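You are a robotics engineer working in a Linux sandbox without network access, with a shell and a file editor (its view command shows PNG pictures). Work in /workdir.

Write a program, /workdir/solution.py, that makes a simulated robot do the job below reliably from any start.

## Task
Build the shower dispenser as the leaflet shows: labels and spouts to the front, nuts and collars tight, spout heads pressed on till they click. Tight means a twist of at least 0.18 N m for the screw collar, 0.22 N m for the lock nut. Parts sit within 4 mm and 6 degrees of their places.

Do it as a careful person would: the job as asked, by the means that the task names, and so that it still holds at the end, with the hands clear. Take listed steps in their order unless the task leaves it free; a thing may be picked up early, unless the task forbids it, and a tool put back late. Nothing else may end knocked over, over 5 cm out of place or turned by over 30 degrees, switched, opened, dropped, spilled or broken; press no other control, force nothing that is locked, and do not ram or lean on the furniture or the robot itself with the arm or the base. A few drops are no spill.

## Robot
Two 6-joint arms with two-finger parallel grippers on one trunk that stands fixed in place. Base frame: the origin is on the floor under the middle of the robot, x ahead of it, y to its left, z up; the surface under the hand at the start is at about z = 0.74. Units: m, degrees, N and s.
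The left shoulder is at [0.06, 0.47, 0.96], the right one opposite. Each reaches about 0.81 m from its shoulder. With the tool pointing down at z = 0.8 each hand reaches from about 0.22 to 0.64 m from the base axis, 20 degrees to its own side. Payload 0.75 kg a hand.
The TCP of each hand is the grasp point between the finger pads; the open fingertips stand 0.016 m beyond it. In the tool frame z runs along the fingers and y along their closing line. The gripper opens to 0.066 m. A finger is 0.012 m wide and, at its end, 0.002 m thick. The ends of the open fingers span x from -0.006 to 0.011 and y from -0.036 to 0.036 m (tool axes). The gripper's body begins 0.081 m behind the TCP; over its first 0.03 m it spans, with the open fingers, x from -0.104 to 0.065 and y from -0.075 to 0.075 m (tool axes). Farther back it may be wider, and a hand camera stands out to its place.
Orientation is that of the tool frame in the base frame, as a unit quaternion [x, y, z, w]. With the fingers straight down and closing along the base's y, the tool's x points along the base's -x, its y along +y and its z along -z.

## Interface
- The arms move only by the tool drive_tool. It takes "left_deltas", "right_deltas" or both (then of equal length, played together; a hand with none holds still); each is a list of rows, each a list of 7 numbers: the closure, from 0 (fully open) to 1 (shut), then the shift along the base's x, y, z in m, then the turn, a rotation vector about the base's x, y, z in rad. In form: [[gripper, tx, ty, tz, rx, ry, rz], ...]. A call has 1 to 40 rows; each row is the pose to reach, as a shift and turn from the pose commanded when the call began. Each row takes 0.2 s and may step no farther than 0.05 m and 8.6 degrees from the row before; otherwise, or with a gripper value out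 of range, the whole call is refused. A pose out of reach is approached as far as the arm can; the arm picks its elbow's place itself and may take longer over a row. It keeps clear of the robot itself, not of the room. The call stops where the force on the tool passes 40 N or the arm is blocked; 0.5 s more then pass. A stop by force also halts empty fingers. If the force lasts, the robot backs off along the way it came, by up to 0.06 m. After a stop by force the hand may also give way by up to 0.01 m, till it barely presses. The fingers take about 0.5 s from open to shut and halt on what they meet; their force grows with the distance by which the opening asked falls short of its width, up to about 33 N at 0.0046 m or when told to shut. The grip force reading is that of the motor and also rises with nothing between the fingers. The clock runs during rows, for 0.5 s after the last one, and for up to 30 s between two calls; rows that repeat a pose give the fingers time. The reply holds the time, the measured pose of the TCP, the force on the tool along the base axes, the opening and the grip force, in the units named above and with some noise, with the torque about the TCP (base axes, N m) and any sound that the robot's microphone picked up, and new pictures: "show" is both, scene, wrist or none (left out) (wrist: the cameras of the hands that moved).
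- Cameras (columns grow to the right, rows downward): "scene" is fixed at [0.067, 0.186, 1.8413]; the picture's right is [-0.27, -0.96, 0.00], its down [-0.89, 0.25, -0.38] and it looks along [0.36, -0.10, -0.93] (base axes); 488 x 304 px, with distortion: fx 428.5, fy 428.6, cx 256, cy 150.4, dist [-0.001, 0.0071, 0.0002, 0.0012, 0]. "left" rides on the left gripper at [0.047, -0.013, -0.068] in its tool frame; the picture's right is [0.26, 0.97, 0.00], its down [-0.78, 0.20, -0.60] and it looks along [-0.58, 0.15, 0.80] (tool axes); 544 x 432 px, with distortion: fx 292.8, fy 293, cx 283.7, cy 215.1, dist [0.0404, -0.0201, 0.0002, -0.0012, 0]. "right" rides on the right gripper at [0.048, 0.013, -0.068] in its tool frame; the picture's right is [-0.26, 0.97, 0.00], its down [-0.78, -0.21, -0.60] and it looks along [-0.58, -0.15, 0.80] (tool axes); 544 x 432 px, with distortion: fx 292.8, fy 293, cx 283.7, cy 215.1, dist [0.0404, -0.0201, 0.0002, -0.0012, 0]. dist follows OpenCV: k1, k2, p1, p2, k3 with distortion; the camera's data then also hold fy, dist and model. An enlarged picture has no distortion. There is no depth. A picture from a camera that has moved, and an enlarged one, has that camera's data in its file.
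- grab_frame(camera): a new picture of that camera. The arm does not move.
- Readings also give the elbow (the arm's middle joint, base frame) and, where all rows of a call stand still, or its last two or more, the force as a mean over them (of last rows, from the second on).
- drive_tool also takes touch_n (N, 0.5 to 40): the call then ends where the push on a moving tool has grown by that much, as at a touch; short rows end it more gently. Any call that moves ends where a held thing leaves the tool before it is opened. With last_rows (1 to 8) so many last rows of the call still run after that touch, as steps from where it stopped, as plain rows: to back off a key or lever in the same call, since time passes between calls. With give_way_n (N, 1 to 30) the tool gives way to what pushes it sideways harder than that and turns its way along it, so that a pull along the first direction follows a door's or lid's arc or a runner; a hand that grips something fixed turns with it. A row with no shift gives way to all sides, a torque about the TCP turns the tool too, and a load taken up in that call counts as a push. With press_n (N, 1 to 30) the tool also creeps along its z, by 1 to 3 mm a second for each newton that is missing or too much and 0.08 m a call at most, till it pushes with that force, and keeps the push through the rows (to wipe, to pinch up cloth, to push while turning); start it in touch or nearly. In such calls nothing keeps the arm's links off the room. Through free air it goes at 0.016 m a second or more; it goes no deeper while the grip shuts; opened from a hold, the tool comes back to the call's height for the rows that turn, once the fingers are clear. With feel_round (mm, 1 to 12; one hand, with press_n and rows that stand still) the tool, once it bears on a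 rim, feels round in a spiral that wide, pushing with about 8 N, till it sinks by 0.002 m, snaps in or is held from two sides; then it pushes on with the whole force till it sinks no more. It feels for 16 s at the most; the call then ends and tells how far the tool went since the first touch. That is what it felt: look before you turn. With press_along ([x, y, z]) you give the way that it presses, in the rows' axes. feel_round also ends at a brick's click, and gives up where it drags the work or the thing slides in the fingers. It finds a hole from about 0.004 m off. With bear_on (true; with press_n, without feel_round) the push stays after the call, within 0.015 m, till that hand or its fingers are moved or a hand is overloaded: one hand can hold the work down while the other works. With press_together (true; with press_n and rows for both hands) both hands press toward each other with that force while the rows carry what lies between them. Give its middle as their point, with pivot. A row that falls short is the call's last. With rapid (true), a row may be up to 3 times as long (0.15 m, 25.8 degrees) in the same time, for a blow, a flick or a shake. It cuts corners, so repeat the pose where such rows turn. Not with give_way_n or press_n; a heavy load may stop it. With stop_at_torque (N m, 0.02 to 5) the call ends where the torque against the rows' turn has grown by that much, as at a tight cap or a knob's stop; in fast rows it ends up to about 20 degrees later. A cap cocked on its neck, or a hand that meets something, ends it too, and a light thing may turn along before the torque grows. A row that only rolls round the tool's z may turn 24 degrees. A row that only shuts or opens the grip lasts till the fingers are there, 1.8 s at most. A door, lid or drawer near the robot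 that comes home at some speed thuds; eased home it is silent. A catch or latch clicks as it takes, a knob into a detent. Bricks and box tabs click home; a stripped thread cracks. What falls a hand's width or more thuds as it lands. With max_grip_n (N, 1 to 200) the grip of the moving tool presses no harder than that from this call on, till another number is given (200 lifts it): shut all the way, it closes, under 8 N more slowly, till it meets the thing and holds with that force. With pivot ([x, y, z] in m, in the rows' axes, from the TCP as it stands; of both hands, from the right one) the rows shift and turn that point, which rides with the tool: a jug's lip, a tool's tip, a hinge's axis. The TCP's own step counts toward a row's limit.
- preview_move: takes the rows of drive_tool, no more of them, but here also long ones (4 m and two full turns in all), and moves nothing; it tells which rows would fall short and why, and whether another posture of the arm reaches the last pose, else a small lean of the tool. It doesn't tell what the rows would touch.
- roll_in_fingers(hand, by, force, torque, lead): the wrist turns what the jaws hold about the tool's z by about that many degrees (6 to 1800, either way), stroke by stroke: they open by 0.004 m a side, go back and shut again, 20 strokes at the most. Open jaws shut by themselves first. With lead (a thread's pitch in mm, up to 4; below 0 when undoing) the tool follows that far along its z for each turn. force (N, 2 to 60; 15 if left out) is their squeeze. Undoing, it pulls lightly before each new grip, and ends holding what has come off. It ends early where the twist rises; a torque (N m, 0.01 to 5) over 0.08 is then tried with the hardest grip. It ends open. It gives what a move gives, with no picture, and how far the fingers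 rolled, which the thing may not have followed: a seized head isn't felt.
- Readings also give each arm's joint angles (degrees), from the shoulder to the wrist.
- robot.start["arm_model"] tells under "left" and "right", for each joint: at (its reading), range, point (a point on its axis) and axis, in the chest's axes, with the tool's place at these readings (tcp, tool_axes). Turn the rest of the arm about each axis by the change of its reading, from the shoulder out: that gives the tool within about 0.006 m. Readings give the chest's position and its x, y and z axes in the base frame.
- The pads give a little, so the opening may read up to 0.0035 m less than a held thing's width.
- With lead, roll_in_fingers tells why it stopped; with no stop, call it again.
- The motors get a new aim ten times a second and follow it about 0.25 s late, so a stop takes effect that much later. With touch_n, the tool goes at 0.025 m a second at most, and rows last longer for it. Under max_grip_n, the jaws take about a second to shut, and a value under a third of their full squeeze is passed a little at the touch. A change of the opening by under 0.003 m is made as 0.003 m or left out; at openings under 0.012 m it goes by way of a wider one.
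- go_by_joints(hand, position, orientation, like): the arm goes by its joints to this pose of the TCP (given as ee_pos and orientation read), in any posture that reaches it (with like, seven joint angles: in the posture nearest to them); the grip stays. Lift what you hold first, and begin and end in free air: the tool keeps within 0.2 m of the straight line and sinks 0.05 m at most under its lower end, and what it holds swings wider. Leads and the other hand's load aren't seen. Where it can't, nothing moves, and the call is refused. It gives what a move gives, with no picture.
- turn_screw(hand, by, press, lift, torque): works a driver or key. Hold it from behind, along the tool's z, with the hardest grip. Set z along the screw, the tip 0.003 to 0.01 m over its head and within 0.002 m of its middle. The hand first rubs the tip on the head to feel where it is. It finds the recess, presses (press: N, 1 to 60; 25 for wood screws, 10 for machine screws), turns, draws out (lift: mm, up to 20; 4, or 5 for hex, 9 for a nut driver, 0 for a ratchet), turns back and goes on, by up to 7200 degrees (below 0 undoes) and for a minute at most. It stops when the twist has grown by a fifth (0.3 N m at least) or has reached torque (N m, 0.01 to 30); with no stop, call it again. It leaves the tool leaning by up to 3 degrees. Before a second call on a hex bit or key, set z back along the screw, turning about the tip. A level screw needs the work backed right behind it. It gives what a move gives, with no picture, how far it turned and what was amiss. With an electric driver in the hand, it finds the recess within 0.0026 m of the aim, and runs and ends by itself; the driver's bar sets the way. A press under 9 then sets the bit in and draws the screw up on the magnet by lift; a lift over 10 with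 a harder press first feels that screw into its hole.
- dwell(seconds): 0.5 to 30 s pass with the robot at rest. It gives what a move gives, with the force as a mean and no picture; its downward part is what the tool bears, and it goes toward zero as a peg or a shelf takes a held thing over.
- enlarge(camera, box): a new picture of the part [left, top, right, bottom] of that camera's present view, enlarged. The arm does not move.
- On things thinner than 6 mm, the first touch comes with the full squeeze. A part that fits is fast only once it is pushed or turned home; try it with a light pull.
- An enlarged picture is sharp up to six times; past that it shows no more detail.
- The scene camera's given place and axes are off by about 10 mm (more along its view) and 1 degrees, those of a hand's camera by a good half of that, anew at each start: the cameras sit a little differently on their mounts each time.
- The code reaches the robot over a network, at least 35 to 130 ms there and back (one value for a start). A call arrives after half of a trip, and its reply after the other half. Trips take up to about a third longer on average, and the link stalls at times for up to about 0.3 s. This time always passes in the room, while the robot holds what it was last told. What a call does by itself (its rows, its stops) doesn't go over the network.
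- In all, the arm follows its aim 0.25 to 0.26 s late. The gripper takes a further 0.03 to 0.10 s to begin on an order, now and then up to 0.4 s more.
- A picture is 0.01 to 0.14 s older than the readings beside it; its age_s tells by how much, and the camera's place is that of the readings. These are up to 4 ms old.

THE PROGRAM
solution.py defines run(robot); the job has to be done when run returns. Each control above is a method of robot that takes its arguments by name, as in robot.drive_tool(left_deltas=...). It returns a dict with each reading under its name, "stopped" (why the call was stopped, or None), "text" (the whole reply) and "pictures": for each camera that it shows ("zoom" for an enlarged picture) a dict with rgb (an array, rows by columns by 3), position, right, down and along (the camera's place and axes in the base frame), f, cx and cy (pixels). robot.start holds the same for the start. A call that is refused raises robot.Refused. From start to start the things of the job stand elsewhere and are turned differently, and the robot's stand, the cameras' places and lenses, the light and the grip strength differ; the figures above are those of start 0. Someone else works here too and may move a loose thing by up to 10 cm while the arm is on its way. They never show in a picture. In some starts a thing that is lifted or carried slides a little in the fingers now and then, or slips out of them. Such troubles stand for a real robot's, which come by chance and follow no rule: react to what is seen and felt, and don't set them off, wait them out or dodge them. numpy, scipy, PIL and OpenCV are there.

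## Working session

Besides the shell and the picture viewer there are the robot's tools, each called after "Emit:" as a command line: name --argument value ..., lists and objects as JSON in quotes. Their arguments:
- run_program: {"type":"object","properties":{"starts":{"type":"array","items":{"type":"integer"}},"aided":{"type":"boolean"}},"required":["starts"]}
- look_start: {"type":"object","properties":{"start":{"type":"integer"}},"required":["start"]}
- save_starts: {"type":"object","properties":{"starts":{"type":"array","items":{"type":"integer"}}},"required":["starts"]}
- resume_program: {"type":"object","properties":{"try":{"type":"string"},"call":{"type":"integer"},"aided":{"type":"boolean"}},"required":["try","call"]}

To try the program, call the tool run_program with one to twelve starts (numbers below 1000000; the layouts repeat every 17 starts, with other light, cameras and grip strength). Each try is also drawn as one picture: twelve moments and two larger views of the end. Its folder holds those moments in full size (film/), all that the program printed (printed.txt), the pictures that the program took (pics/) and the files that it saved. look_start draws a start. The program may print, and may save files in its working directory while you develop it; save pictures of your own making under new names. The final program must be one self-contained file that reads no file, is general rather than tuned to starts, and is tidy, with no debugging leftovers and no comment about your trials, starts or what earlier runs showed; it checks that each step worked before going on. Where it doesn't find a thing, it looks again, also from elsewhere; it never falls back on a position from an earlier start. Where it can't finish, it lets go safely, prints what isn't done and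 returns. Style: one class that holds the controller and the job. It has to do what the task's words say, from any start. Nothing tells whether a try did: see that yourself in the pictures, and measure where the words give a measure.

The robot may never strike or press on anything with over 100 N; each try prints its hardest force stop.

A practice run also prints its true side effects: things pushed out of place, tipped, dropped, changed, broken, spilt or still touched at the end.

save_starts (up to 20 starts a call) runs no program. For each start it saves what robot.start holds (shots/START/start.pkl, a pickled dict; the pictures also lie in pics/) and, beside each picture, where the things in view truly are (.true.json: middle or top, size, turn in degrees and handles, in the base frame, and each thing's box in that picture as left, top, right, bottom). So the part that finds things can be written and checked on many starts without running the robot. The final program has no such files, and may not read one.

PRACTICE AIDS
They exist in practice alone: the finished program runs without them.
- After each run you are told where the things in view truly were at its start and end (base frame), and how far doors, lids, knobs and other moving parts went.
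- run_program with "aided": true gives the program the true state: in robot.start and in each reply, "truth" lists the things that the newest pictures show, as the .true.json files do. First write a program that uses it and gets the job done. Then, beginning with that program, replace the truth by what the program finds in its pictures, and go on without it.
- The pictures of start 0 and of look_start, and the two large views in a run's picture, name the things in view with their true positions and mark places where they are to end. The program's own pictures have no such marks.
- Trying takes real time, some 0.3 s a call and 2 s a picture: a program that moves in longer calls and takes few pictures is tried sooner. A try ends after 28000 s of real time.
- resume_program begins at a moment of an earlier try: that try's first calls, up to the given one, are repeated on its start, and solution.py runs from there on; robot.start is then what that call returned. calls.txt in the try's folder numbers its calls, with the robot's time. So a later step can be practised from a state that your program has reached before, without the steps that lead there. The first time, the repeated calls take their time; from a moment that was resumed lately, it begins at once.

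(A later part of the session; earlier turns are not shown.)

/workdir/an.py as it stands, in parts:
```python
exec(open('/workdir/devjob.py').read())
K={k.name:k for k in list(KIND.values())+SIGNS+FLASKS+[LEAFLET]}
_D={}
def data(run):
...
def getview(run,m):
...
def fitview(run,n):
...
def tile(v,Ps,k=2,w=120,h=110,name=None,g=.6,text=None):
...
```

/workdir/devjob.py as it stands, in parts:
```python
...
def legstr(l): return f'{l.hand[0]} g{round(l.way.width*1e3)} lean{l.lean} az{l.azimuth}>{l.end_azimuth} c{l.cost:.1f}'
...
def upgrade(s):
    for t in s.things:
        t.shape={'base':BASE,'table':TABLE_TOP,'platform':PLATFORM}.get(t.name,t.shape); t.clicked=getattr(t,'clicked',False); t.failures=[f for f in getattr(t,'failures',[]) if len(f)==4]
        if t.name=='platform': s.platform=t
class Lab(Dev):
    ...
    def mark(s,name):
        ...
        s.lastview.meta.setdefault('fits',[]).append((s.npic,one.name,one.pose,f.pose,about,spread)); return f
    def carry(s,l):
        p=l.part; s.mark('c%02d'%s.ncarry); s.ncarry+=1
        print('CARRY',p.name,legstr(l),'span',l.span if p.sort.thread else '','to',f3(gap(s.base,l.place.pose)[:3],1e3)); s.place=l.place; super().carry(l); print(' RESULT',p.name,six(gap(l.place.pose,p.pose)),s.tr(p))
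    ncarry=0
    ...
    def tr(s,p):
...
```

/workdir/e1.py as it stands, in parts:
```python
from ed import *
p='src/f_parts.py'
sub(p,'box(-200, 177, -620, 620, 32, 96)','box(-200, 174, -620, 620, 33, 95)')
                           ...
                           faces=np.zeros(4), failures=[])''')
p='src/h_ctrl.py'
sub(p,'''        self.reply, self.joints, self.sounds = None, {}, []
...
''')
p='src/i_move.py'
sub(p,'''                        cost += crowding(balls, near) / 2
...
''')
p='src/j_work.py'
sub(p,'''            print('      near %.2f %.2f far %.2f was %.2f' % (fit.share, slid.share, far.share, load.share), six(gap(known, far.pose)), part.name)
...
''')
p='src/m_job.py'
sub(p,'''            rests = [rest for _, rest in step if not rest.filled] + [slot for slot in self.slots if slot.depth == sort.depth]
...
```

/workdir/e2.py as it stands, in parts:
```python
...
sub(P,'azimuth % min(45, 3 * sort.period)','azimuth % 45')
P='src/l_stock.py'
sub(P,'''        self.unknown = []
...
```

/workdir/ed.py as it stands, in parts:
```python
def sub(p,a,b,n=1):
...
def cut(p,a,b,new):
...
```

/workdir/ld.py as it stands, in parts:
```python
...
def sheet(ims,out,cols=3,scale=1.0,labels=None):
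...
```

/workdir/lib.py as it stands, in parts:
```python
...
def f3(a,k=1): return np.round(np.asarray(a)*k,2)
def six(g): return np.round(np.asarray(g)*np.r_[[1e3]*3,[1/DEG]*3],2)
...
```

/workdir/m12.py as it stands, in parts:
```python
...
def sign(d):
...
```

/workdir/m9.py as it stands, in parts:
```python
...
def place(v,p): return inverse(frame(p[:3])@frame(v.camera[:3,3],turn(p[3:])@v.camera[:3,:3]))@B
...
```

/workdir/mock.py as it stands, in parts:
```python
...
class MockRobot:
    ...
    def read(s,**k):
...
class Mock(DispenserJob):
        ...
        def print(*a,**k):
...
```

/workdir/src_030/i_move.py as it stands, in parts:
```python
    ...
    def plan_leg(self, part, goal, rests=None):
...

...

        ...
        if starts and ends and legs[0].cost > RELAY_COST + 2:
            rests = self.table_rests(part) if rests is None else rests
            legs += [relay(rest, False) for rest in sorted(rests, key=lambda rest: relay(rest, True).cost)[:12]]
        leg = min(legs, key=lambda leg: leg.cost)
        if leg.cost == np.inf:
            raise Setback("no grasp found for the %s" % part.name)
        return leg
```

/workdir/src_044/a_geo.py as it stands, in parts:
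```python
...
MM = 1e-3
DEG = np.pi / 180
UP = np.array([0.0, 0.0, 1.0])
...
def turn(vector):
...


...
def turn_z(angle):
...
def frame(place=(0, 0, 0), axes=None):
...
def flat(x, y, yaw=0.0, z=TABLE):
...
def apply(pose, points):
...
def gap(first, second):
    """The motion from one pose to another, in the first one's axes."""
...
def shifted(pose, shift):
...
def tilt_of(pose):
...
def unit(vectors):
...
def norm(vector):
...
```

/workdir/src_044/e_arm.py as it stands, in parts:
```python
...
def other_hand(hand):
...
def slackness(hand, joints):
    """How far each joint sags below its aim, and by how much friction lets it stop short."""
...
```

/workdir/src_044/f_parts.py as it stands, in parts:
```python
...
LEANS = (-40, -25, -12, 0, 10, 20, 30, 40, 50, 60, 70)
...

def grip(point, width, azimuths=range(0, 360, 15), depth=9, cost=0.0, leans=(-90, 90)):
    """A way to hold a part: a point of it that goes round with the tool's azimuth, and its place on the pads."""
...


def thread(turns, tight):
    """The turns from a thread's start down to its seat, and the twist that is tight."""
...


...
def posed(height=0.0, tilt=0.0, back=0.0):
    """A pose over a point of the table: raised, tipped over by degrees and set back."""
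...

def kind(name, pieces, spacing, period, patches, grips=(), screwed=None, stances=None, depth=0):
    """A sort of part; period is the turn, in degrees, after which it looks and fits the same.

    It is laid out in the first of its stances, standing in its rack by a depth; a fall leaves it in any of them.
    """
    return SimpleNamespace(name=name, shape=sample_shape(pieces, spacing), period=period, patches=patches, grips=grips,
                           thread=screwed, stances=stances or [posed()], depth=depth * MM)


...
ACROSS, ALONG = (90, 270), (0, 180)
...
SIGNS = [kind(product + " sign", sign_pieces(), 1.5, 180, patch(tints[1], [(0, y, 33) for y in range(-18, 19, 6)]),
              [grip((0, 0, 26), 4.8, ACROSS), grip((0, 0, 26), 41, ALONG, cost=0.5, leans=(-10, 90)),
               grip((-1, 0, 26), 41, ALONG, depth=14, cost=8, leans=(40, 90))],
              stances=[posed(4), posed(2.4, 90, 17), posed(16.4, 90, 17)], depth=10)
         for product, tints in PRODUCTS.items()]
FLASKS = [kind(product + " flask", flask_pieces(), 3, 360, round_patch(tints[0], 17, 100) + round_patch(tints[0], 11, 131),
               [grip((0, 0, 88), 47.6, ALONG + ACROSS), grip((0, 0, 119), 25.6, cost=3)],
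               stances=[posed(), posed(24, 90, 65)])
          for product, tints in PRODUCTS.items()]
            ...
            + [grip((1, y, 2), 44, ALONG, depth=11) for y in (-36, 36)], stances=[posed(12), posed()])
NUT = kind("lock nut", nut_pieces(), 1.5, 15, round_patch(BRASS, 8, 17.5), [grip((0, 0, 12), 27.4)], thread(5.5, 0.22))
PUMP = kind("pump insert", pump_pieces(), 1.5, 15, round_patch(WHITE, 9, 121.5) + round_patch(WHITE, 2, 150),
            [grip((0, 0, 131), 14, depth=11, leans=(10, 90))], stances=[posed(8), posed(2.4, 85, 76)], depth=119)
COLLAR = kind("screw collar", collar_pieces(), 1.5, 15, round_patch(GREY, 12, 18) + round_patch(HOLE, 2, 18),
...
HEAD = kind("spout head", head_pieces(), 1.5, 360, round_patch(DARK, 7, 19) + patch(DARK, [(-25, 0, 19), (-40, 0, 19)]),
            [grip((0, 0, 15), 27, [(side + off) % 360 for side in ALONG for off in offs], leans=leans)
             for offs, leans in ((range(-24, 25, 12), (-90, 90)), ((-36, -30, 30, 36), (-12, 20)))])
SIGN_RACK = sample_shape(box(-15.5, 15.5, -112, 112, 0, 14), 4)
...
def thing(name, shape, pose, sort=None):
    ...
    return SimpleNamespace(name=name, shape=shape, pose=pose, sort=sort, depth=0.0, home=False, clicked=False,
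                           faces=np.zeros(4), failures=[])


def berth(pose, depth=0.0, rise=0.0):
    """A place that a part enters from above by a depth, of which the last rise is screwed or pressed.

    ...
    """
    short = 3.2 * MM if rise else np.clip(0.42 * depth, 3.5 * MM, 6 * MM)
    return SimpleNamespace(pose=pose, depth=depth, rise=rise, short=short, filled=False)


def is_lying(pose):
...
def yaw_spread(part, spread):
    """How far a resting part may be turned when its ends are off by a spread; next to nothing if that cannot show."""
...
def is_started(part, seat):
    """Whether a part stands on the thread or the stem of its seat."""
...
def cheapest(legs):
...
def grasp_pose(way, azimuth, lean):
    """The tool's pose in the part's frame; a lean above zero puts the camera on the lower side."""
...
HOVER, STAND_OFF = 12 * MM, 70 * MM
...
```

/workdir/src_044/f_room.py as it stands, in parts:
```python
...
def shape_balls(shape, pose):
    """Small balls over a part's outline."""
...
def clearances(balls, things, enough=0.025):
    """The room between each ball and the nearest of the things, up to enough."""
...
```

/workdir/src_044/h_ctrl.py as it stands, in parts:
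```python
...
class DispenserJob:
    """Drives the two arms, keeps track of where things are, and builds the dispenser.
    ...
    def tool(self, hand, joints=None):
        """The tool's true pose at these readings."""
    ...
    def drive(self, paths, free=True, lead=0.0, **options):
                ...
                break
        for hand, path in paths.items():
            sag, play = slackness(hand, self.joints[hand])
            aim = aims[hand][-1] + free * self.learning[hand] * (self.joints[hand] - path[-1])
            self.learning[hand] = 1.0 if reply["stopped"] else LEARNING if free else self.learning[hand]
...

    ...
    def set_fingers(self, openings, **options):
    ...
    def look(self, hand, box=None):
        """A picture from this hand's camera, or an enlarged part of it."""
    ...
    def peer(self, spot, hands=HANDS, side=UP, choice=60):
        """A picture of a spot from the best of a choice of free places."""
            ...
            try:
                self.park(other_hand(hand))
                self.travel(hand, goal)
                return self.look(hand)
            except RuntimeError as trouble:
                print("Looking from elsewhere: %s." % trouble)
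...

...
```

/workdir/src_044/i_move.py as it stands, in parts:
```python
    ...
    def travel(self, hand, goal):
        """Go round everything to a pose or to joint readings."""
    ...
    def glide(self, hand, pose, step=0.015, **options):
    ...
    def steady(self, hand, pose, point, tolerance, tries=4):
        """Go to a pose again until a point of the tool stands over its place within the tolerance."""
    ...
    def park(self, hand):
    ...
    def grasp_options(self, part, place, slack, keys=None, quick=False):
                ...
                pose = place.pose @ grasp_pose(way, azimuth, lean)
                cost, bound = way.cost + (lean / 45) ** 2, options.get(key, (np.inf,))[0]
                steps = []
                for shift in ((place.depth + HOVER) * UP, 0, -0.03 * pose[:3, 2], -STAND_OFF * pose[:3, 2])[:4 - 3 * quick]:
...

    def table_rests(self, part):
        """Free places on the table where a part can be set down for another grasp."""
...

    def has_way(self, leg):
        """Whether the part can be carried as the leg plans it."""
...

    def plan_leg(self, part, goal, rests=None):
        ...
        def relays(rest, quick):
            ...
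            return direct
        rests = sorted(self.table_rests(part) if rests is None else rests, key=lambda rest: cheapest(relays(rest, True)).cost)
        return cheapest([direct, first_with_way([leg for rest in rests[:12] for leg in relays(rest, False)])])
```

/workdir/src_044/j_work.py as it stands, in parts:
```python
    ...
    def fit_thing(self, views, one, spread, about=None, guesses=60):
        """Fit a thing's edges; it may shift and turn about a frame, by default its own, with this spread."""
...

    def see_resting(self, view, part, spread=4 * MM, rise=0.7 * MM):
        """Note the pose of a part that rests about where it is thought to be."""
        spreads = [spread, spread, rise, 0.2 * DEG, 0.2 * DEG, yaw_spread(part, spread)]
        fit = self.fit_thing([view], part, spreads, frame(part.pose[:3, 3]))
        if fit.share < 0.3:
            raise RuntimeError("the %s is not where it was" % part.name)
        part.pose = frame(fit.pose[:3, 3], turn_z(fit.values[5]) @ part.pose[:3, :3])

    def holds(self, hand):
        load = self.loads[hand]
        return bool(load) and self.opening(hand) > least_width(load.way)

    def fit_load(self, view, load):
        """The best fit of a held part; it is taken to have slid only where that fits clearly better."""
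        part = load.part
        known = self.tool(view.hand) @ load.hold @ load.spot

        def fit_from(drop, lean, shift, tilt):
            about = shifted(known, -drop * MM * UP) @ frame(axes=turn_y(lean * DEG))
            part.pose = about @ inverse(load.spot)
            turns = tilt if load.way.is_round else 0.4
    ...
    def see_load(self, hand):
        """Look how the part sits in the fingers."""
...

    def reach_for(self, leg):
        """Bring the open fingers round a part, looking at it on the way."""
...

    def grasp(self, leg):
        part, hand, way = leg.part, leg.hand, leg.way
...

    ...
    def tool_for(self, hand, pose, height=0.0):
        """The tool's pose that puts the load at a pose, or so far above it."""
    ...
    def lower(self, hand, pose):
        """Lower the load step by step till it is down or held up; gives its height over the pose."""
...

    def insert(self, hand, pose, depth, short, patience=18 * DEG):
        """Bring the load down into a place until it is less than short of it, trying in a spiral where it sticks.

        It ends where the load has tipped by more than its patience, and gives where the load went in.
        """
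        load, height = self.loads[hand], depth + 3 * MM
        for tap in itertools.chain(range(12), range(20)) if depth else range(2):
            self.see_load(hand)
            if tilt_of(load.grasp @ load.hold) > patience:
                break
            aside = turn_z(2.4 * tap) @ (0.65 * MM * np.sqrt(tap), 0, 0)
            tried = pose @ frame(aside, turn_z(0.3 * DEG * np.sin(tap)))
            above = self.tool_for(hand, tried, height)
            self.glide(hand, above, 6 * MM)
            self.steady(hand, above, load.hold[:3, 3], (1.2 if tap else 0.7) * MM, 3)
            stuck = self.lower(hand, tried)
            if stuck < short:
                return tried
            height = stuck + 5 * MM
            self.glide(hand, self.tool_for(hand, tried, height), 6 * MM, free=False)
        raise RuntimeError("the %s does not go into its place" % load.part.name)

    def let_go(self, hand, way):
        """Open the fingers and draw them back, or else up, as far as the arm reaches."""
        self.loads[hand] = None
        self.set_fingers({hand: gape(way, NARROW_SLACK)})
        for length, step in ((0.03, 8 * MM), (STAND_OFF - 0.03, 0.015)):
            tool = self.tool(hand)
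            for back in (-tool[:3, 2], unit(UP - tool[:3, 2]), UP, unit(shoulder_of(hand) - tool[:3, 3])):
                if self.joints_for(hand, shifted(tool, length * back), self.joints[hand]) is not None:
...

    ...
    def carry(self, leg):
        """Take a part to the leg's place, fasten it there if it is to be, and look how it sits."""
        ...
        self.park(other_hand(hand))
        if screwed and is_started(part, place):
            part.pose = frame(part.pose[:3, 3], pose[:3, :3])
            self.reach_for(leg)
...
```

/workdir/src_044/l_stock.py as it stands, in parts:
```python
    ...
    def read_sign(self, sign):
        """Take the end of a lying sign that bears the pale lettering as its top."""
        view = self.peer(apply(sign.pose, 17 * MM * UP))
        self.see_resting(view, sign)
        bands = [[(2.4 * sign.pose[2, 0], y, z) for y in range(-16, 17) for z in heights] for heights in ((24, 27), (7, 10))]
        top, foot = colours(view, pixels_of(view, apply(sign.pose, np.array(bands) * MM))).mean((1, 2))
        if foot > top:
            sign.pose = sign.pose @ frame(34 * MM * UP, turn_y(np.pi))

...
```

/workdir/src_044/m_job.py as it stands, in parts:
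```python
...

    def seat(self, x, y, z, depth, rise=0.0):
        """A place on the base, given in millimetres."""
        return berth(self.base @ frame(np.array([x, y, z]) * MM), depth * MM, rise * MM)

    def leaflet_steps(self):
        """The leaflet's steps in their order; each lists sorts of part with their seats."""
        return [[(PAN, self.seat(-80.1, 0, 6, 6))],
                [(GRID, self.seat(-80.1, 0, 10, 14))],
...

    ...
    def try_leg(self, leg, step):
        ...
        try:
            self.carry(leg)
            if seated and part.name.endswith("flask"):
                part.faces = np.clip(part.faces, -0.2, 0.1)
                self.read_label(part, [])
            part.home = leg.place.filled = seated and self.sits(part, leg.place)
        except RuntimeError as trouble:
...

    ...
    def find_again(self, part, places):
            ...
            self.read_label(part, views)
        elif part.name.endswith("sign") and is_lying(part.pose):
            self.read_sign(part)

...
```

```bash
cd /workdir && cat ed.py; grep -n "def turn_[xyz]\|def tilt_of\|def flat\|def frame\|def shifted\|def gap\|def tool_axes" -A3 src/a_geo.py src/e_arm.py | grep -v '^--' | cut -d- -f3- | head -50; cat > e80.py <<'E'
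from ed import *
P='src/f_parts.py'
cut(P,'def grip(point','def thread(','''def grip(point, width, azimuths=range(0, 360, 15), depth=9, cost=0.0, leans=None):
    """A way to hold a part: a point of it that goes round with the tool's azimuth, and its place on the pads."""
    is_round = len(azimuths) > 4
    return SimpleNamespace(point=np.array(point) * MM, width=width * MM, azimuths=azimuths, is_round=is_round, cost=cost,
                           leans=leans or (LEANS if is_round else range(-55, 71, 5)), pads=np.array([3, 0, depth]) * MM)


def fallen_grips(height, width, aside, depth, leans):
    """Ways to hold a part that lies on its side, at a point that is raised off its axis."""
    return [grip((-sign * aside, 0, height), width, ALONG, depth, 8, [sign * lean for lean in leans]) for sign in (1, -1)]


''')
sub(P,'''screwed=None, stances=None, depth=0):''','''screwed=None, stances=None, upsets=(), depth=0):''')
sub(P,'''a fall leaves it in any of them.
''','''a fall leaves it in any of them.
    Its upsets are changes of its pose that are easily overlooked.
''')
sub(P,'''stances=stances or [posed()], depth=depth * MM)''','''stances=stances or [posed()], upsets=upsets, depth=depth * MM)''')
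sub(P,'''grip((0, 0, 26), 41, ALONG, cost=0.5, leans=(-10, 90)),
               grip((-1, 0, 26), 41, ALONG, depth=14, cost=8, leans=(40, 90))],
              stances=[posed(4), posed(2.4, 90, 17), posed(16.4, 90, 17)], depth=10)''','''grip((0, 0, 26), 41, ALONG, cost=0.5, leans=range(-10, 71, 5))]
              + fallen_grips(26, 41, 1, 14, (40, 50, 60, 70, 90)),
              stances=[posed(4), posed(2.4, 90, 17), posed(16.4, 90, 17)], depth=10,
              upsets=[rocked(angle, 20.5) for angle in (-20, -15, -10, 10, 15, 20)])''')
sub(P,'''grip((0, 0, 119), 25.6, cost=3)],''','''grip((0, 0, 119), 25.6, cost=3)]
               + [grip((0, 0, 55), 47.6, ALONG + ACROSS, cost=8, leans=(-90, 90))],''')
sub(P,'''[grip((0, 0, 12), 27.4)], thread(5.5, 0.22))''','''
           [grip((0, 0, 12), 27.4)] + fallen_grips(12, 27.4, 0, 9, [90]), thread(5.5, 0.22),
           stances=[posed(), posed(13.7, 90, 11), posed(4.7, 42, 7)])'''.replace('\n','@@',1))
sub(P,'17.5), @@','17.5),\n')
sub(P,'''depth=11, leans=(10, 90))], stances=''','''depth=11, leans=range(10, 71, 10))] + fallen_grips(128, 14, 0, 9, [90]),
            stances=''')
sub(P,'''((range(-24, 25, 12), (-90, 90)), ((-36, -30, 30, 36), (-12, 20)))])''','''((range(-24, 25, 12), LEANS), ((-36, -30, 30, 36), (-12, 0, 10, 20)))],
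            upsets=[frame(axes=turn_z(angle * DEG)) for angle in range(15, 360, 15)])''')
sub(P,'''def kind(name''','''def rocked(angle, half):
    """The pose of a part of this half width that is tipped sideways onto a lower corner, by degrees."""
    corner = np.array([0, -np.sign(angle) * half * MM, 0])
    return frame(corner, turn((angle * DEG, 0, 0))) @ frame(-corner)


def kind(name''')
sub(P,'''                           faces=np.zeros(4), failures=[])''','''                           share=1.0, faces=np.zeros(4), failures=[])''')
sub(P,'''def berth(pose, depth=0.0, rise=0.0):''','''def berth(pose, depth=0.0, rise=0.0, short=None):''')
sub(P,'''    short = 3.2 * MM if rise else np.clip(0.42 * depth, 3.5 * MM, 6 * MM)''','''    short = short or (3.2 * MM if rise else np.clip(0.42 * depth, 3.5 * MM, 6 * MM))''')

P='src/m_job.py'
sub(P,'''def seat(self, x, y, z, depth, rise=0.0):''','''def seat(self, x, y, z, depth, rise=0.0, short=0.0):''')
sub(P,'''depth * MM, rise * MM)''','''depth * MM, rise * MM, short * MM)''')
sub(P,'''self.seat(-80.1, 0, 6, 6))''','''self.seat(-80.1, 0, 6, 6, short=1.6))''')
sub(P,'''            self.carry(leg)
            if seated and part.name.endswith("flask"):
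                part.faces = np.clip(part.faces, -0.2, 0.1)
                self.read_label(part, [])
''','''            if not self.approach(leg):
                print("Planning anew: the %s is turned another way." % part.name)
                return
            self.carry(leg)
            if seated and part.name.endswith("flask"):
                part.faces = np.clip(part.faces, -0.2, 0.1)
                self.read_label(part, [])
            elif part.name.endswith("sign") and part.share < 0.57:
                self.read_sign(part)
''')
sub(P,'''        elif part.name.endswith("sign") and is_lying(part.pose):
            self.read_sign(part)''','''        elif part.name.endswith("sign"):
            with contextlib.suppress(RuntimeError):
                self.read_sign(part)''')

P='src/l_stock.py'
sub(P,'''        """Take the end of a lying sign that bears the pale lettering as its top."""
        view = self.peer(apply(sign.pose, 17 * MM * UP))
        self.see_resting(view, sign)
''','''        """Look a sign in the face; the end of a lying one that bears the pale lettering is taken as its top."""
        face = sign.pose[:3, 0] * np.sign(sign.pose[:3, 0] @ (-0.2, 0, 1))
        view = self.peer(apply(sign.pose, 20 * MM * UP), side=unit(face + 0.7 * UP))
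        self.see_resting(view, sign)
''')
sub(P,'''        if foot > top:''','''        if is_lying(sign.pose) and foot > top:''')

P='src/j_work.py'
cut(P,'    def see_resting(','    def holds(','''    def see_resting(self, view, part, spread=4 * MM, rise=0.7 * MM):
        """Note the pose of a part that rests about where it is thought to; it is upset only if that fits clearly better."""
        known = part.pose

        def fit_from(pose):
            part.pose = pose
            spreads = [spread, spread, rise, 0.2 * DEG, 0.2 * DEG, yaw_spread(part, spread)]
            fit = self.fit_thing([view], part, spreads, frame(pose[:3, 3]))
            fit.pose, part.pose = frame(fit.pose[:3, 3], turn_z(fit.values[5]) @ pose[:3, :3]), known
            return fit

        fit = fit_from(known)
        if fit.share < 0.7 and part.sort.upsets and not is_lying(known):
            upset = max((fit_from(known @ upset) for upset in part.sort.upsets), key=lambda each: each.share)
            fit = upset if upset.share > max(0.45, fit.share + 0.1) else fit
        if fit.share < 0.3:
            raise RuntimeError("the %s is not where it was" % part.name)
        part.pose, part.share = fit.pose, fit.share

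''')
cut(P,'    def reach_for(','    def grasp(self','''    def approach(self, leg):
        """Bring the open fingers before a part and look at it; gives whether it is turned as the leg expects."""
        part, hand = leg.part, leg.hand
        self.park(other_hand(hand))
        if part.sort.thread and leg.place.rise and is_started(part, leg.place):
            part.pose = frame(part.pose[:3, 3], leg.place.pose[:3, :3])
        expected = part.pose
        if part.shape.high[1] > 0.05:
            self.see_resting(self.peer(part.pose[:3, 3], [hand]), part)
        self.set_fingers({hand: leg.gape}, max_grip_n=200)
        self.travel(hand, part.pose @ grasp_pose(leg.way, leg.azimuth, leg.lean) @ frame((0, 0, -STAND_OFF)))
        self.see_resting(self.look(hand), part)
        return norm(gap(expected, part.pose)[3:]) < 9 * DEG

    def reach_for(self, leg):
        """Bring the open fingers round a part, looking at it on the way; they keep off what they meet under it."""
        part, hand, grasp = leg.part, leg.hand, grasp_pose(leg.way, leg.azimuth, leg.lean)
        self.glide(hand, part.pose @ grasp @ frame((0, 0, -0.028)))
        self.see_resting(self.look(hand), part, 2 * MM)
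        goal = part.pose @ grasp
        self.glide(hand, goal, 8 * MM)
        if bears_down(self.reply, hand):
            goal = shifted(goal, (self.tool(hand)[2, 3] - goal[2, 3] + 1 * MM) * UP)
            self.glide(hand, goal)
        self.steady(hand, goal, leg.way.pads, 1.2 * MM, 2)
        if gap(self.tool(hand), part.pose @ grasp)[2] > 5 * MM:
            raise RuntimeError("the fingers do not get round the %s" % part.name)

''')
sub(P,'''        self.park(other_hand(hand))
        if screwed and is_started(part, place):
            part.pose = frame(part.pose[:3, 3], pose[:3, :3])
            self.reach_for(leg)''','''        if screwed and is_started(part, place):
            self.reach_for(leg)''')
cut(P,'    def insert(','    def let_go(','''    def insert(self, hand, pose, depth, short, patience=18 * DEG):
        """Bring the load down into a place until it is less than short of it; gives where it went in.

        Where it sticks it is tried in a spiral, at first round the spot where it got deepest and then round the place.
        That ends where the load has tipped by more than its patience.
        """
        load, height = self.loads[hand], depth + 3 * MM
        middle, least, count = np.zeros(3), np.inf, 0
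        for tap in range(32 if depth else 2):
            self.see_load(hand)
            if tilt_of(load.grasp @ load.hold) > patience:
                break
            if tap == 14:
                middle, least, count = np.zeros(3), 0.0, 0
            aside = middle + turn_z(2.4 * tap) @ (0.65 * MM * np.sqrt(count), 0, 0)
            tried = pose @ frame(aside, turn_z(0.3 * DEG * np.sin(tap)))
            above = self.tool_for(hand, tried, height)
            self.glide(hand, above, 6 * MM)
            self.steady(hand, above, load.hold[:3, 3], (1.2 if tap else 0.7) * MM, 3)
            stuck = self.lower(hand, tried)
            if stuck < max(short, min(0.2 * MM * tap, 3.5 * MM)):
                return tried
            if stuck < least - 1 * MM:
                middle, least, count = aside, stuck, min(count, 1)
            height, count = stuck + 5 * MM, count + 1
            self.glide(hand, self.tool_for(hand, tried, height), 6 * MM, free=False)
        raise RuntimeError("the %s does not go into its place" % load.part.name)

''')

P='src/h_ctrl.py'
sub(P,'''        for hand, path in paths.items():
            sag, play = slackness(hand, self.joints[hand])
            aim =''','''        free = free and not any(bears_down(reply, hand) for hand in paths)
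        for hand, path in paths.items():
            sag, play = slackness(hand, self.joints[hand])
            aim =''')

P='src/i_move.py'
sub(P,'''                cost, bound = way.cost + (lean / 45) ** 2, options.get(key, (np.inf,))[0]
''','''                slant = np.arccos(np.clip(-pose[2, 2], -1, 1)) / DEG
                if slant > 72 or way.fallen and not (is_lying(part.pose) or is_lying(place.pose)):
                    continue
                cost, bound = way.cost + (slant / 45) ** 2, options.get(key, (np.inf,))[0]
'''.replace(' or way.fallen and not (is_lying(part.pose) or is_lying(place.pose))',''))
cut(P,'    def table_rests(','    def has_way(','''    def table_rests(self, part, stance=np.eye(4)):
        """Free places on the table where a part can be set down for another grasp."""
        others = [one for one in self.things if one is not part and one.name != "table"]
        rests = []
        for _ in range(1500):
            x, y = self.base[:2, 3] + self.random.uniform((-0.22, -0.42), (0.1, 0.42))
            pose = flat(x, y, self.random.uniform(-np.pi, np.pi)) @ stance
            if x > 0.22 and clearances(shape_balls(part.shape, pose), others).min() > 0.02:
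                rests.append(berth(pose))
        return rests[:160]

''')
sub(P,'''        rests = sorted(self.table_rests(part) if rests is None else rests, key=lambda rest: cheapest(relays(rest, True)).cost)
''','''        rests = self.table_rests(part) if rests is None else rests
        if is_lying(part.pose):
            stance = min(part.sort.stances, key=lambda stance: abs(tilt_of(stance) - tilt_of(part.pose)))
            rests = rests + self.table_rests(part, frame(stance[2, 3] * UP, part.pose[:3, :3]))
        rests = sorted(rests, key=lambda rest: cheapest(relays(rest, True)).cost)
''')
open('src/e_arm.py','a').write('''

def bears_down(reply, hand):
    """Whether a hand reads more force from below than its joints' friction explains."""
    return reply[hand + "_ft_force"][2] > 14
''')
E
python e80.py && tail -22 src/e_arm.py && diff <(cat src_044/f_parts.py) src/f_parts.py | grep '^>' | tail -22
```

```text
def sub(p,a,b,n=1):
    s=open(p).read(); assert s.count(a)>=1,(p,a); assert n==0 or s.count(a)==n,(p,a,s.count(a)); open(p,'w').write(s.replace(a,b))
def cut(p,a,b,new):
    s=open(p).read(); i=s.index(a); k=len(s) if b is None else s.index(b,i); open(p,'w').write(s[:i]+new+s[k:])
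src/a_geo.py:24:def turn_y(angle):
    c, s = np.cos(angle), np.sin(angle)
    return np.array([[c, 0, s], [0, 1, 0], [-s, 0, c]])

src/a_geo.py:29:def turn_z(angle):
    c, s = np.cos(angle), np.sin(angle)
    return np.array([[c, -s, 0], [s, c, 0], [0, 0, 1]])

src/a_geo.py:42:def frame(place=(0, 0, 0), axes=None):
    pose = np.eye(4)
    pose[:3, 3] = place
    if axes is not None:
src/a_geo.py:50:def flat(x, y, yaw=0.0, z=TABLE):
    return frame((x, y, z), turn_z(yaw))


src/a_geo.py:67:def gap(first, second):
    """The motion from one pose to another, in the first one's axes."""
    step = inverse(first) @ second
    return np.r_[step[:3, 3], rotvec(step)]
src/a_geo.py:79:def shifted(pose, shift):
    return frame(pose[:3, 3] + shift, pose[:3, :3])


src/a_geo.py:87:def tilt_of(pose):
    return np.arccos(np.clip(pose[2, 2], -1, 1))


src/e_arm.py:99:def tool_axes(yaw=0.0, lean=0.0, toward=0.0):
    """The tool pointing down, turned by yaw, then leaned so that its tip swings toward an azimuth."""
    return turn(lean * np.array([np.sin(toward), -np.cos(toward), 0])) @ turn_z(yaw) @ np.diag([-1.0, 1, -1])

    slopes = np.r_[jacobian(hand, joints)[:3] / (0.1 * MM), np.eye(6) / (0.03 * DEG)]
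    misses = np.r_[reply[hand + "_ee_pos"] - forward(hand, joints)[:3, 3], np.zeros(6)] / (0.1 * MM)
    return joints + np.linalg.lstsq(slopes, misses, rcond=None)[0]


def tool_axes(yaw=0.0, lean=0.0, toward=0.0):
    """The tool pointing down, turned by yaw, then leaned so that its tip swings toward an azimuth."""
    return turn(lean * np.array([np.sin(toward), -np.cos(toward), 0])) @ turn_z(yaw) @ np.diag([-1.0, 1, -1])


def joint_path(hand, start, end, step=0.034, count=1):
    """Joint angles along the way from start to end, near enough to each other to be rows."""
    poses = [forward(hand, start + (end - start) * share) for share in np.linspace(0, 1, 9)]
    gaps = np.array([gap(*pair) for pair in zip(poses, poses[1:])])
    shift, swing = (8 * np.linalg.norm(part, axis=1).max() for part in (gaps[:, :3], gaps[:, 3:]))
    count = int(np.ceil(max(count, shift / step, swing / (3.2 * step))))
    return [start + (end - start) * (index + 1) / count for index in range(count)]


def bears_down(reply, hand):
    """Whether a hand reads more force from below than its joints' friction explains."""
    return reply[hand + "_ft_force"][2] > 14
>     return frame(corner, turn((angle * DEG, 0, 0))) @ frame(-corner)
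> 
> 
> def kind(name, pieces, spacing, period, patches, grips=(), screwed=None, stances=None, upsets=(), depth=0):
>     Its upsets are changes of its pose that are easily overlooked.
>                            thread=screwed, stances=stances or [posed()], upsets=upsets, depth=depth * MM)
>               [grip((0, 0, 26), 4.8, ACROSS), grip((0, 0, 26), 41, ALONG, cost=0.5, leans=range(-10, 71, 5))]
>               + fallen_grips(26, 41, 1, 14, (40, 50, 60, 70, 90)),
>               stances=[posed(4), posed(2.4, 90, 17), posed(16.4, 90, 17)], depth=10,
>               upsets=[rocked(angle, 20.5) for angle in (-20, -15, -10, 10, 15, 20)])
>                [grip((0, 0, 88), 47.6, ALONG + ACROSS), grip((0, 0, 119), 25.6, cost=3)]
>                + [grip((0, 0, 55), 47.6, ALONG + ACROSS, cost=8, leans=(-90, 90))],
> NUT = kind("lock nut", nut_pieces(), 1.5, 15, round_patch(BRASS, 8, 17.5),
>            [grip((0, 0, 12), 27.4)] + fallen_grips(12, 27.4, 0, 9, [90]), thread(5.5, 0.22),
>            stances=[posed(), posed(13.7, 90, 11), posed(4.7, 42, 7)])
>             [grip((0, 0, 131), 14, depth=11, leans=range(10, 71, 10))] + fallen_grips(128, 14, 0, 9, [90]),
>             stances=[posed(8), posed(2.4, 85, 76)], depth=119)
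>              for offs, leans in ((range(-24, 25, 12), LEANS), ((-36, -30, 30, 36), (-12, 0, 10, 20)))],
>             upsets=[frame(axes=turn_z(angle * DEG)) for angle in range(15, 360, 15)])
>                            share=1.0, faces=np.zeros(4), failures=[])
> def berth(pose, depth=0.0, rise=0.0, short=None):
>     short = short or (3.2 * MM if rise else np.clip(0.42 * depth, 3.5 * MM, 6 * MM))
```

```bash
cd /workdir && python - <<'E'
from ed import *
sub('devjob.py','''    def carry(s,l):
        p=l.part; s.mark('c%02d'%s.ncarry); s.ncarry+=1
        print('CARRY',p.name,legstr(l),'span',l.span if p.sort.thread else '','to',f3(gap(s.base,l.place.pose)[:3],1e3)); s.place=l.place; super().carry(l); print(''','''    def approach(s,l):
        p=l.part; s.mark('c%02d'%s.ncarry); s.ncarry+=1
        print('CARRY',p.name,legstr(l),'span',l.span if p.sort.thread else '','to',f3(gap(s.base,l.place.pose)[:3],1e3)); s.place=l.place; return super().approach(l)
    def see_resting(s,v,p,*a):
        s.quiet=True; P=p.pose
        try: super().see_resting(v,p,*a)
        except RuntimeError: s.npic+=1; print(f'  fit#{s.npic} {p.name} rest FAILED',s.tr(p)); v.meta.setdefault('fits',[]).append((s.npic,p.name,P,P,P,a)); raise
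        finally: s.quiet=False
        s.npic+=1; g=gap(frame(P[:3,3]),p.pose@frame(axes=P[:3,:3].T)); print(f'  fit#{s.npic} {p.name} rest share {p.share:.2f}',six(g),s.tr(p),'UPSET' if norm(g[3:])>9*DEG else ''); v.meta.setdefault('fits',[]).append((s.npic,p.name,P,p.pose,P,a))
    def carry(s,l):
        p=l.part; super().carry(l); print(''')
sub('devjob.py',"t.clicked=getattr(t,'clicked',False);","t.clicked=getattr(t,'clicked',False); t.share=getattr(t,'share',1);")
E
cat > t84.py <<'E'
exec(open('/workdir/an.py').read().split("\nif __name__")[0])
import re
def state(run,call):
    cks=sorted((int(f.split('_')[-1][:-3]),f) for f in _g.glob(f'runs/{run}/c*.ck')); f=[f for c,f in cks if c<=call][-1]
    j=DispenserJob.__new__(DispenserJob); j.__dict__.update(pickle.load(open(f,'rb')))
    for t in j.things:
        if t.sort is not None: t.sort=K[t.sort.name]; t.shape=t.sort.shape
    upgrade(j); return j
if __name__=='__main__':
  n=0; t0=time.time()
  for d in sorted(_g.glob('runs/'+sys.argv[1])):
    run=d.split('/')[-1]; log={int(m[1]):(float(m[2]),m[3]) for m in re.finditer(r'fit#(\d+) [a-z ]+ rest share ([\d.]+).*?(true-est.*)?\n',open(d+'/log.txt').read())}
    for m in data(run)['views']:
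        for f in m.get('fits',[]):
            if sys.argv[2] in f[1] and f[0] in log and log[f[0]][0]<.7:
                j=state(run,m['call']); v=getview(run,m)
                c=[t for t in j.things if t.name==f[1] and not t.home] or [t for t in j.things if t.name==f[1]]; p=c[0] if 'sign' in f[1] else min(c,key=lambda t:norm((t.pose-f[2])[:3,3])); p.pose=f[2]; S=[]; ff=j.fit_thing
                def g(*a): r=ff(*a); S.append(r.share); return r
                j.fit_thing=g; n+=1
                try: j.see_resting(v,p,f[5][0],f[5][2])
                except RuntimeError: continue
                a=norm(gap(f[2],p.pose)[3:])/DEG
                if len(S)>1 and (a>9 or max(S[1:])>S[0]+.05): print(run[-3:],f[0],'share %.2f best other %.2f turned %.0f'%(S[0],max(S[1:]),a),log[f[0]][1])
    _D.clear()
  print(n,'fits',round(time.time()-t0),'s')
E
(timeout 560 python t84.py '04[34]_*' head > o1.txt 2>&1 &  timeout 560 python t84.py '04[34]_*' sign > o2.txt 2>&1; wait); cat o1.txt o2.txt | cut -c1-150
```

```text
117 181 share 0.00 best other 0.59 turned 90 true-est [0.2 0.3 0.4] yaw 0 tilt 2
121 133 share 0.00 best other 0.52 turned 11 true-est [ 1.4 -7.   2.3] yaw 0 tilt 1
130 194 share 0.00 best other 0.47 turned 162 true-est [-8.5 -2.1  1.3] yaw 0 tilt 1
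140 119 share 0.58 best other 0.66 turned 0 true-est [-1.   8.1  1.7] yaw -35 tilt 0
140 120 share 0.58 best other 0.72 turned 62 true-est [-1.   8.1  1.5] yaw -35 tilt 0
140 124 share 0.51 best other 0.71 turned 31 true-est [2.3 8.3 1.5] yaw -28 tilt 0
147 138 share 0.00 best other 0.57 turned 166 true-est [-8.2 -2.4 -0.1] yaw 0 tilt 1
147 151 share 0.55 best other 0.66 turned 1 true-est [-9.  -2.2  1.2] yaw 0 tilt 1
65 fits 42 s
118 22 share 0.66 best other 0.72 turned 0 true-est [ 5.2 -0.3 -0.3] yaw 0 tilt 0
124 30 share 0.48 best other 0.57 turned 0 true-est [ 0.  -2.4  0.1] yaw 0 tilt 0
132 13 share 0.50 best other 0.57 turned 1 true-est [4.2 1.5 0.2] yaw 0 tilt 0
145 35 share 0.46 best other 0.61 turned 15 true-est [-10.    5.8   4.8] yaw -12 tilt 16
145 36 share 0.32 best other 0.39 turned 5 true-est [-11.6   6.2   4.6] yaw -17 tilt 16
145 48 share 0.44 best other 0.53 turned 1 true-est [-5.6  4.8 -1.1] yaw 0 tilt 0
146 23 share 0.60 best other 0.67 turned 2 true-est [ 0.3 -0.3  0.5] yaw 0 tilt 0
147 24 share 0.27 best other 0.61 turned 17 true-est [-9.8 -2.3  4.9] yaw 8 tilt 15
148 22 share 0.51 best other 0.60 turned 1 true-est [ 1.4 -8.7 -0.4] yaw -1 tilt 0
151 22 share 0.20 best other 0.63 turned 15 true-est [3.1 0.5 5.9] yaw 8 tilt 15
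151 23 share 0.51 best other 0.61 turned 0 true-est [-0.8  2.8  5.6] yaw 0 tilt 15
151 27 share 0.44 best other 0.77 turned 20 true-est [ 0.  -1.2  6.1] yaw 1 tilt 20
185 fits 30 s
```

```bash
cd /workdir && python - <<'E'
from ed import *
P='src/j_work.py'
sub(P,'''part.pose[:3, :3]''','''part.pose[:3, :3]''',0) if 0 else None
sub(P,'''known
            return fit
''','''known
            fit.evidence = fit.count * (fit.share - 0.35)
            return fit
''')
sub(P,'''key=lambda each: each.share)
            fit = upset if upset.share > max(0.45, fit.share + 0.1) else fit''','''key=lambda each: each.evidence)
            fit = upset if upset.share > 0.45 and upset.evidence > fit.evidence + 0.12 * fit.count else fit''')
sub('t84.py',"S.append(r.share)","S.append(r.count*(r.share-.35)); N.append(r.count)")
sub('t84.py',"S=[];","S=[]; N=[];")
sub('t84.py',"if len(S)>1 and (a>9 or max(S[1:])>S[0]+.05): print(run[-3:],f[0],'share %.2f best other %.2f turned %.0f'%(S[0],max(S[1:]),a)","if len(S)>1 and (a>9 or max(S[1:])>S[0]+.05*N[0]): print(run[-3:],f[0],'gain %.2f n %d turned %.0f'%((max(S[1:])-S[0])/max(N[0],1),N[0],a)")
sub('t84.py',"p.pose=f[2];","j.things=[t for t in j.things if t is p or t.name!=f[1] or norm((t.pose-f[2])[:3,3])>.02]; p.pose=f[2];")
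E
(timeout 560 python t84.py '0[34][347]_*' head > o1.txt 2>&1 &  timeout 560 python t84.py '0[34][347]_*' sign > o2.txt 2>&1; wait); cat o1.txt o2.txt | cut -c1-150
```

```text
110 165 gain 0.08 n 142 turned 2 true-est [11.4  9.4  3.9] yaw -42 tilt 0
114 164 gain 0.18 n 114 turned 12 true-est [-3.6 63.7  0.6] yaw 1 tilt 1
116 165 gain 0.06 n 128 turned 2 true-est [ 80.1 102.4   0.2] yaw -84 tilt 0
140 120 gain 0.07 n 136 turned 0 true-est [-1.   8.1  1.5] yaw -35 tilt 0
140 124 gain 0.16 n 135 turned 31 true-est [2.3 8.3 1.5] yaw -28 tilt 0
123 fits 68 s
113 32 gain 0.05 n 106 turned 0 true-est [-8.3 -2.8  0.6] yaw 0 tilt 0
114 24 gain 0.08 n 97 turned 2 true-est [ 2.2 -4.8  1. ] yaw 0 tilt 0
115 17 gain 0.11 n 98 turned 0 true-est [ 5.  -1.6 -0.3] yaw -1 tilt 0
118 22 gain 0.07 n 87 turned 0 true-est [ 5.2 -0.3 -0.3] yaw 0 tilt 0
121 13 gain 0.10 n 98 turned 0 true-est [ 7.4 -5.2 -0.9] yaw -1 tilt 0
122 14 gain 0.05 n 97 turned 1 true-est [ 1.4 -0.7 -0. ] yaw 0 tilt 0
124 30 gain 0.13 n 96 turned 10 true-est [ 0.  -2.4  0.1] yaw 0 tilt 0
132 13 gain 0.12 n 96 turned 10 true-est [4.2 1.5 0.2] yaw 0 tilt 0
143 26 gain 0.09 n 94 turned 1 true-est [ 0.7 -4.2  0.3] yaw 0 tilt 0
145 35 gain 0.18 n 109 turned 15 true-est [-10.    5.8   4.8] yaw -12 tilt 16
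145 36 gain 0.08 n 94 turned 5 true-est [-11.6   6.2   4.6] yaw -17 tilt 16
145 48 gain 0.11 n 111 turned 1 true-est [-5.6  4.8 -1.1] yaw 0 tilt 0
145 94 gain 0.09 n 96 turned 0 true-est [-1.3  4.7 -0.3] yaw 0 tilt 0
145 138 gain 0.08 n 96 turned 0 true-est [-2.4  4.1 -0.3] yaw 1 tilt 0
146 23 gain 0.14 n 96 turned 10 true-est [ 0.3 -0.3  0.5] yaw 0 tilt 0
147 21 gain 0.06 n 106 turned 2 true-est [-7.4 -1.9  5.4] yaw -3 tilt 15
147 24 gain 0.32 n 109 turned 17 true-est [-9.8 -2.3  4.9] yaw 8 tilt 15
148 18 gain 0.08 n 98 turned 0 true-est [ 2.7 -5.9  0.8] yaw 0 tilt 0
148 22 gain 0.08 n 110 turned 1 true-est [ 1.4 -8.7 -0.4] yaw -1 tilt 0
151 22 gain 0.48 n 106 turned 15 true-est [3.1 0.5 5.9] yaw 8 tilt 15
151 23 gain 0.13 n 108 turned 15 true-est [-0.8  2.8  5.6] yaw 0 tilt 15
151 27 gain 0.40 n 102 turned 20 true-est [ 0.  -1.2  6.1] yaw 1 tilt 20
251 fits 39 s
```

```bash
cd /workdir && ls -d runs/*start11[046]; python an.py "[('037_110',[165]),('037_114',[163,164]),('037_116',[165,166]),('044_140',[120])]" 3 0.9 2 120; for r in 110 114 116; do grep -A6 -E "fit#16[45] spout head rest" runs/037_start$r/log.txt | grep -E "fit#|Starting" | cut -c1-140 | head -5; done
```

```text
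runs/037_start110
runs/037_start114
runs/037_start116
  fit#165 spout head rest share 0.16 n163 [-0.24 -3.14 -2.36 -0.   -0.    0.28] true-est [11.4  9.4  3.9] yaw -42 tilt 0
Starting over: the spout head is not where it was.
  fit#164 spout head rest share 0.45 n132 [ 0.47  0.62 -0.42 -0.   -0.   -2.32] true-est [-3.6 63.7  0.6] yaw 1 tilt 1
  fit#165 spout head rest share 0.65 n154 [-0.51  1.05 -0.33 -0.01  0.   -0.73] true-est [-5.8 -5.6  2.2] yaw 0 tilt 0
  fit#166 spout head rest share 0.52 n148 [ 0.24 -0.26  0.01 -0.01 -0.01 -0.2 ] true-est [-6.  -5.4  2.2] yaw 0 tilt 0
  fit#164 spout head rest share 0.63 n150 [-0.1   0.05  0.17  0.03 -0.    3.33] true-est [ 79.5 101.8   0.2] yaw -85 tilt 0
  fit#165 spout head rest share 0.66 n153 [-0.62  0.23  0.07  0.01  0.01 -1.34] true-est [ 80.1 102.4   0.2] yaw -84 tilt 0
  fit#166 spout head held share 0.59 n131 [ 0.04  0.14  0.34 -0.03 -0.54  0.16] true-est [ 1.7 -2.4 -0.2] yaw 0 tilt 0
  fit#167 spout head held share 0.64 n131 [-0.28  0.17  0.51 -0.05 -1.3   0.03] true-est [ 1.7 -2.1 -0.2] yaw 0 tilt 0
```

View /workdir/v/a.png

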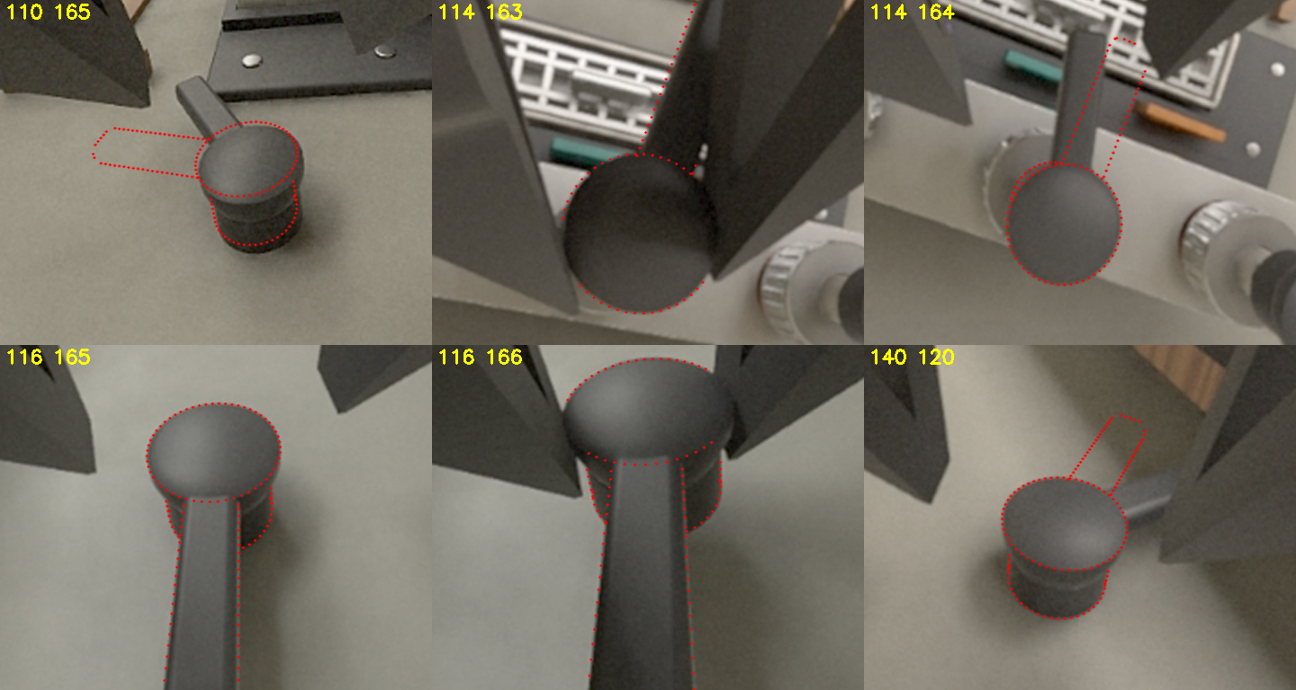

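```bash
cd /workdir && python - <<'E'
from ed import *
P='src/j_work.py'
cut(P,'    def see_resting(','        def fit_from(pose)','''    def see_resting(self, view, part, spread=4 * MM, rise=0.7 * MM, upsets=()):
        """Note the pose of a part that rests about where it is thought to.

        Upsets are changes of that pose that are easily overlooked; one is taken where it fits clearly better.
        """
        known, upsets = part.pose, SPOUT_TURNS if part.sort is HEAD else upsets

''')
cut(P,'        if fit.share < 0.7 and part.sort.upsets','        if fit.share < 0.3:','''        upset = max((fit_from(known @ upset) for upset in upsets), key=lambda each: each.evidence, default=fit)
        if upset.share > 0.45 and upset.evidence > fit.evidence + 0.06 * fit.count:
            fit = upset
''')
P='src/f_parts.py'
sub(P,', upsets=(), depth=0',', depth=0')
sub(P,'''    Its upsets are changes of its pose that are easily overlooked.
''','')
sub(P,'upsets=upsets, ','')
sub(P,''' depth=10,
              upsets=[rocked(angle, 20.5) for angle in (-20, -15, -10, 10, 15, 20)])''',' depth=10)')
sub(P,''',
            upsets=[frame(axes=turn_z(angle * DEG)) for angle in range(15, 360, 15)])''',''')
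SPOUT_TURNS = [frame(axes=turn_z(angle * DEG)) for angle in range(15, 360, 15)]
SIGN_TILTS = [rocked(angle, 20.5) for angle in (-20, -15, 15, 20)]''')
sub('src/l_stock.py','''        self.see_resting(view, sign)
''','''        self.see_resting(view, sign, upsets=() if is_lying(sign.pose) else SIGN_TILTS)
''')
sub('devjob.py','''def see_resting(s,v,p,*a):''','''def see_resting(s,v,p,*a,**k):''')
sub('devjob.py','''super().see_resting(v,p,*a)''','''super().see_resting(v,p,*a,**k)''')
sub('t84.py','log[f[0]][0]<.7','1')
E
(timeout 570 python t84.py '04[34]_*' head > o1.txt 2>&1 &  timeout 570 python t84.py '03[37]_*' head > o2.txt 2>&1; wait); cat o1.txt o2.txt | cut -c1-150
```

```text
130 181 gain 0.21 n 129 turned 170 true-est [-6.5 -2.1  1. ] yaw 0 tilt 0
140 120 gain 0.07 n 136 turned 37 true-est [-1.   8.1  1.5] yaw -35 tilt 0
140 124 gain 0.16 n 135 turned 31 true-est [2.3 8.3 1.5] yaw -28 tilt 0
228 fits 140 s
110 165 gain 0.08 n 142 turned 74 true-est [11.4  9.4  3.9] yaw -42 tilt 0
114 164 gain 0.18 n 114 turned 12 true-est [-3.6 63.7  0.6] yaw 1 tilt 1
116 165 gain 0.06 n 128 turned 1 true-est [ 80.1 102.4   0.2] yaw -84 tilt 0
84 fits 58 s
```

```bash
cd /workdir && cat > t85.py <<'E'
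exec(open('/workdir/t84.py').read().split("\nif __name__=='__main__':\n  n=0")[0])
L=[]
for run,n in (('043_start130',181),('037_start110',165),('044_start140',120)):
    v=fitview(run,n); f=v.fit; j=state(run,v.call); p=min([t for t in j.things if t.name==f[1]],key=lambda t:norm((t.pose-f[2])[:3,3])); p.pose=f[2]
    j.see_resting(v,p,f[5][0],f[5][2]); print(p.share); L.append(tile(v,[f[3],p.pose],2,140,120))
sheet(L,'v/a.png',3,.8)
E
python t85.py; grep -B3 -A6 "fit#181" runs/043_start130/log.txt | grep -v glide | cut -c1-140
```

```text
0.5355837345123291
0.646698534488678
0.7161376476287842
== MARK c28 1303 real 3030 cpu 210 sim 2545
CARRY spout head l g27 lean20 az336>336 c4.4 span  to [  0.   72.  160.3]
   fingers {'left': (43, 0.0423, 0.1)}
  fit#181 spout head rest share 0.72 n130 [ 7.38 -1.38  0.75 -0.02 -0.02 -0.48] true-est [-6.5 -2.1  1. ] yaw 0 tilt 0
  fit#182 spout head rest share 0.73 n121 [-0.56  0.37  0.27 -0.02 -0.02 -0.04] true-est [-6.4 -2.8  0.7] yaw 0 tilt 0
   fingers {'left': (0, 0.0255, 23.6)}
  fit#183 spout head held share 0.71 [-0.29  0.63  0.65  0.06 -0.31 -0.32] tilt 0.4 true-est [-5.9 -3.4 -0.5] yaw 0 tilt 1
```

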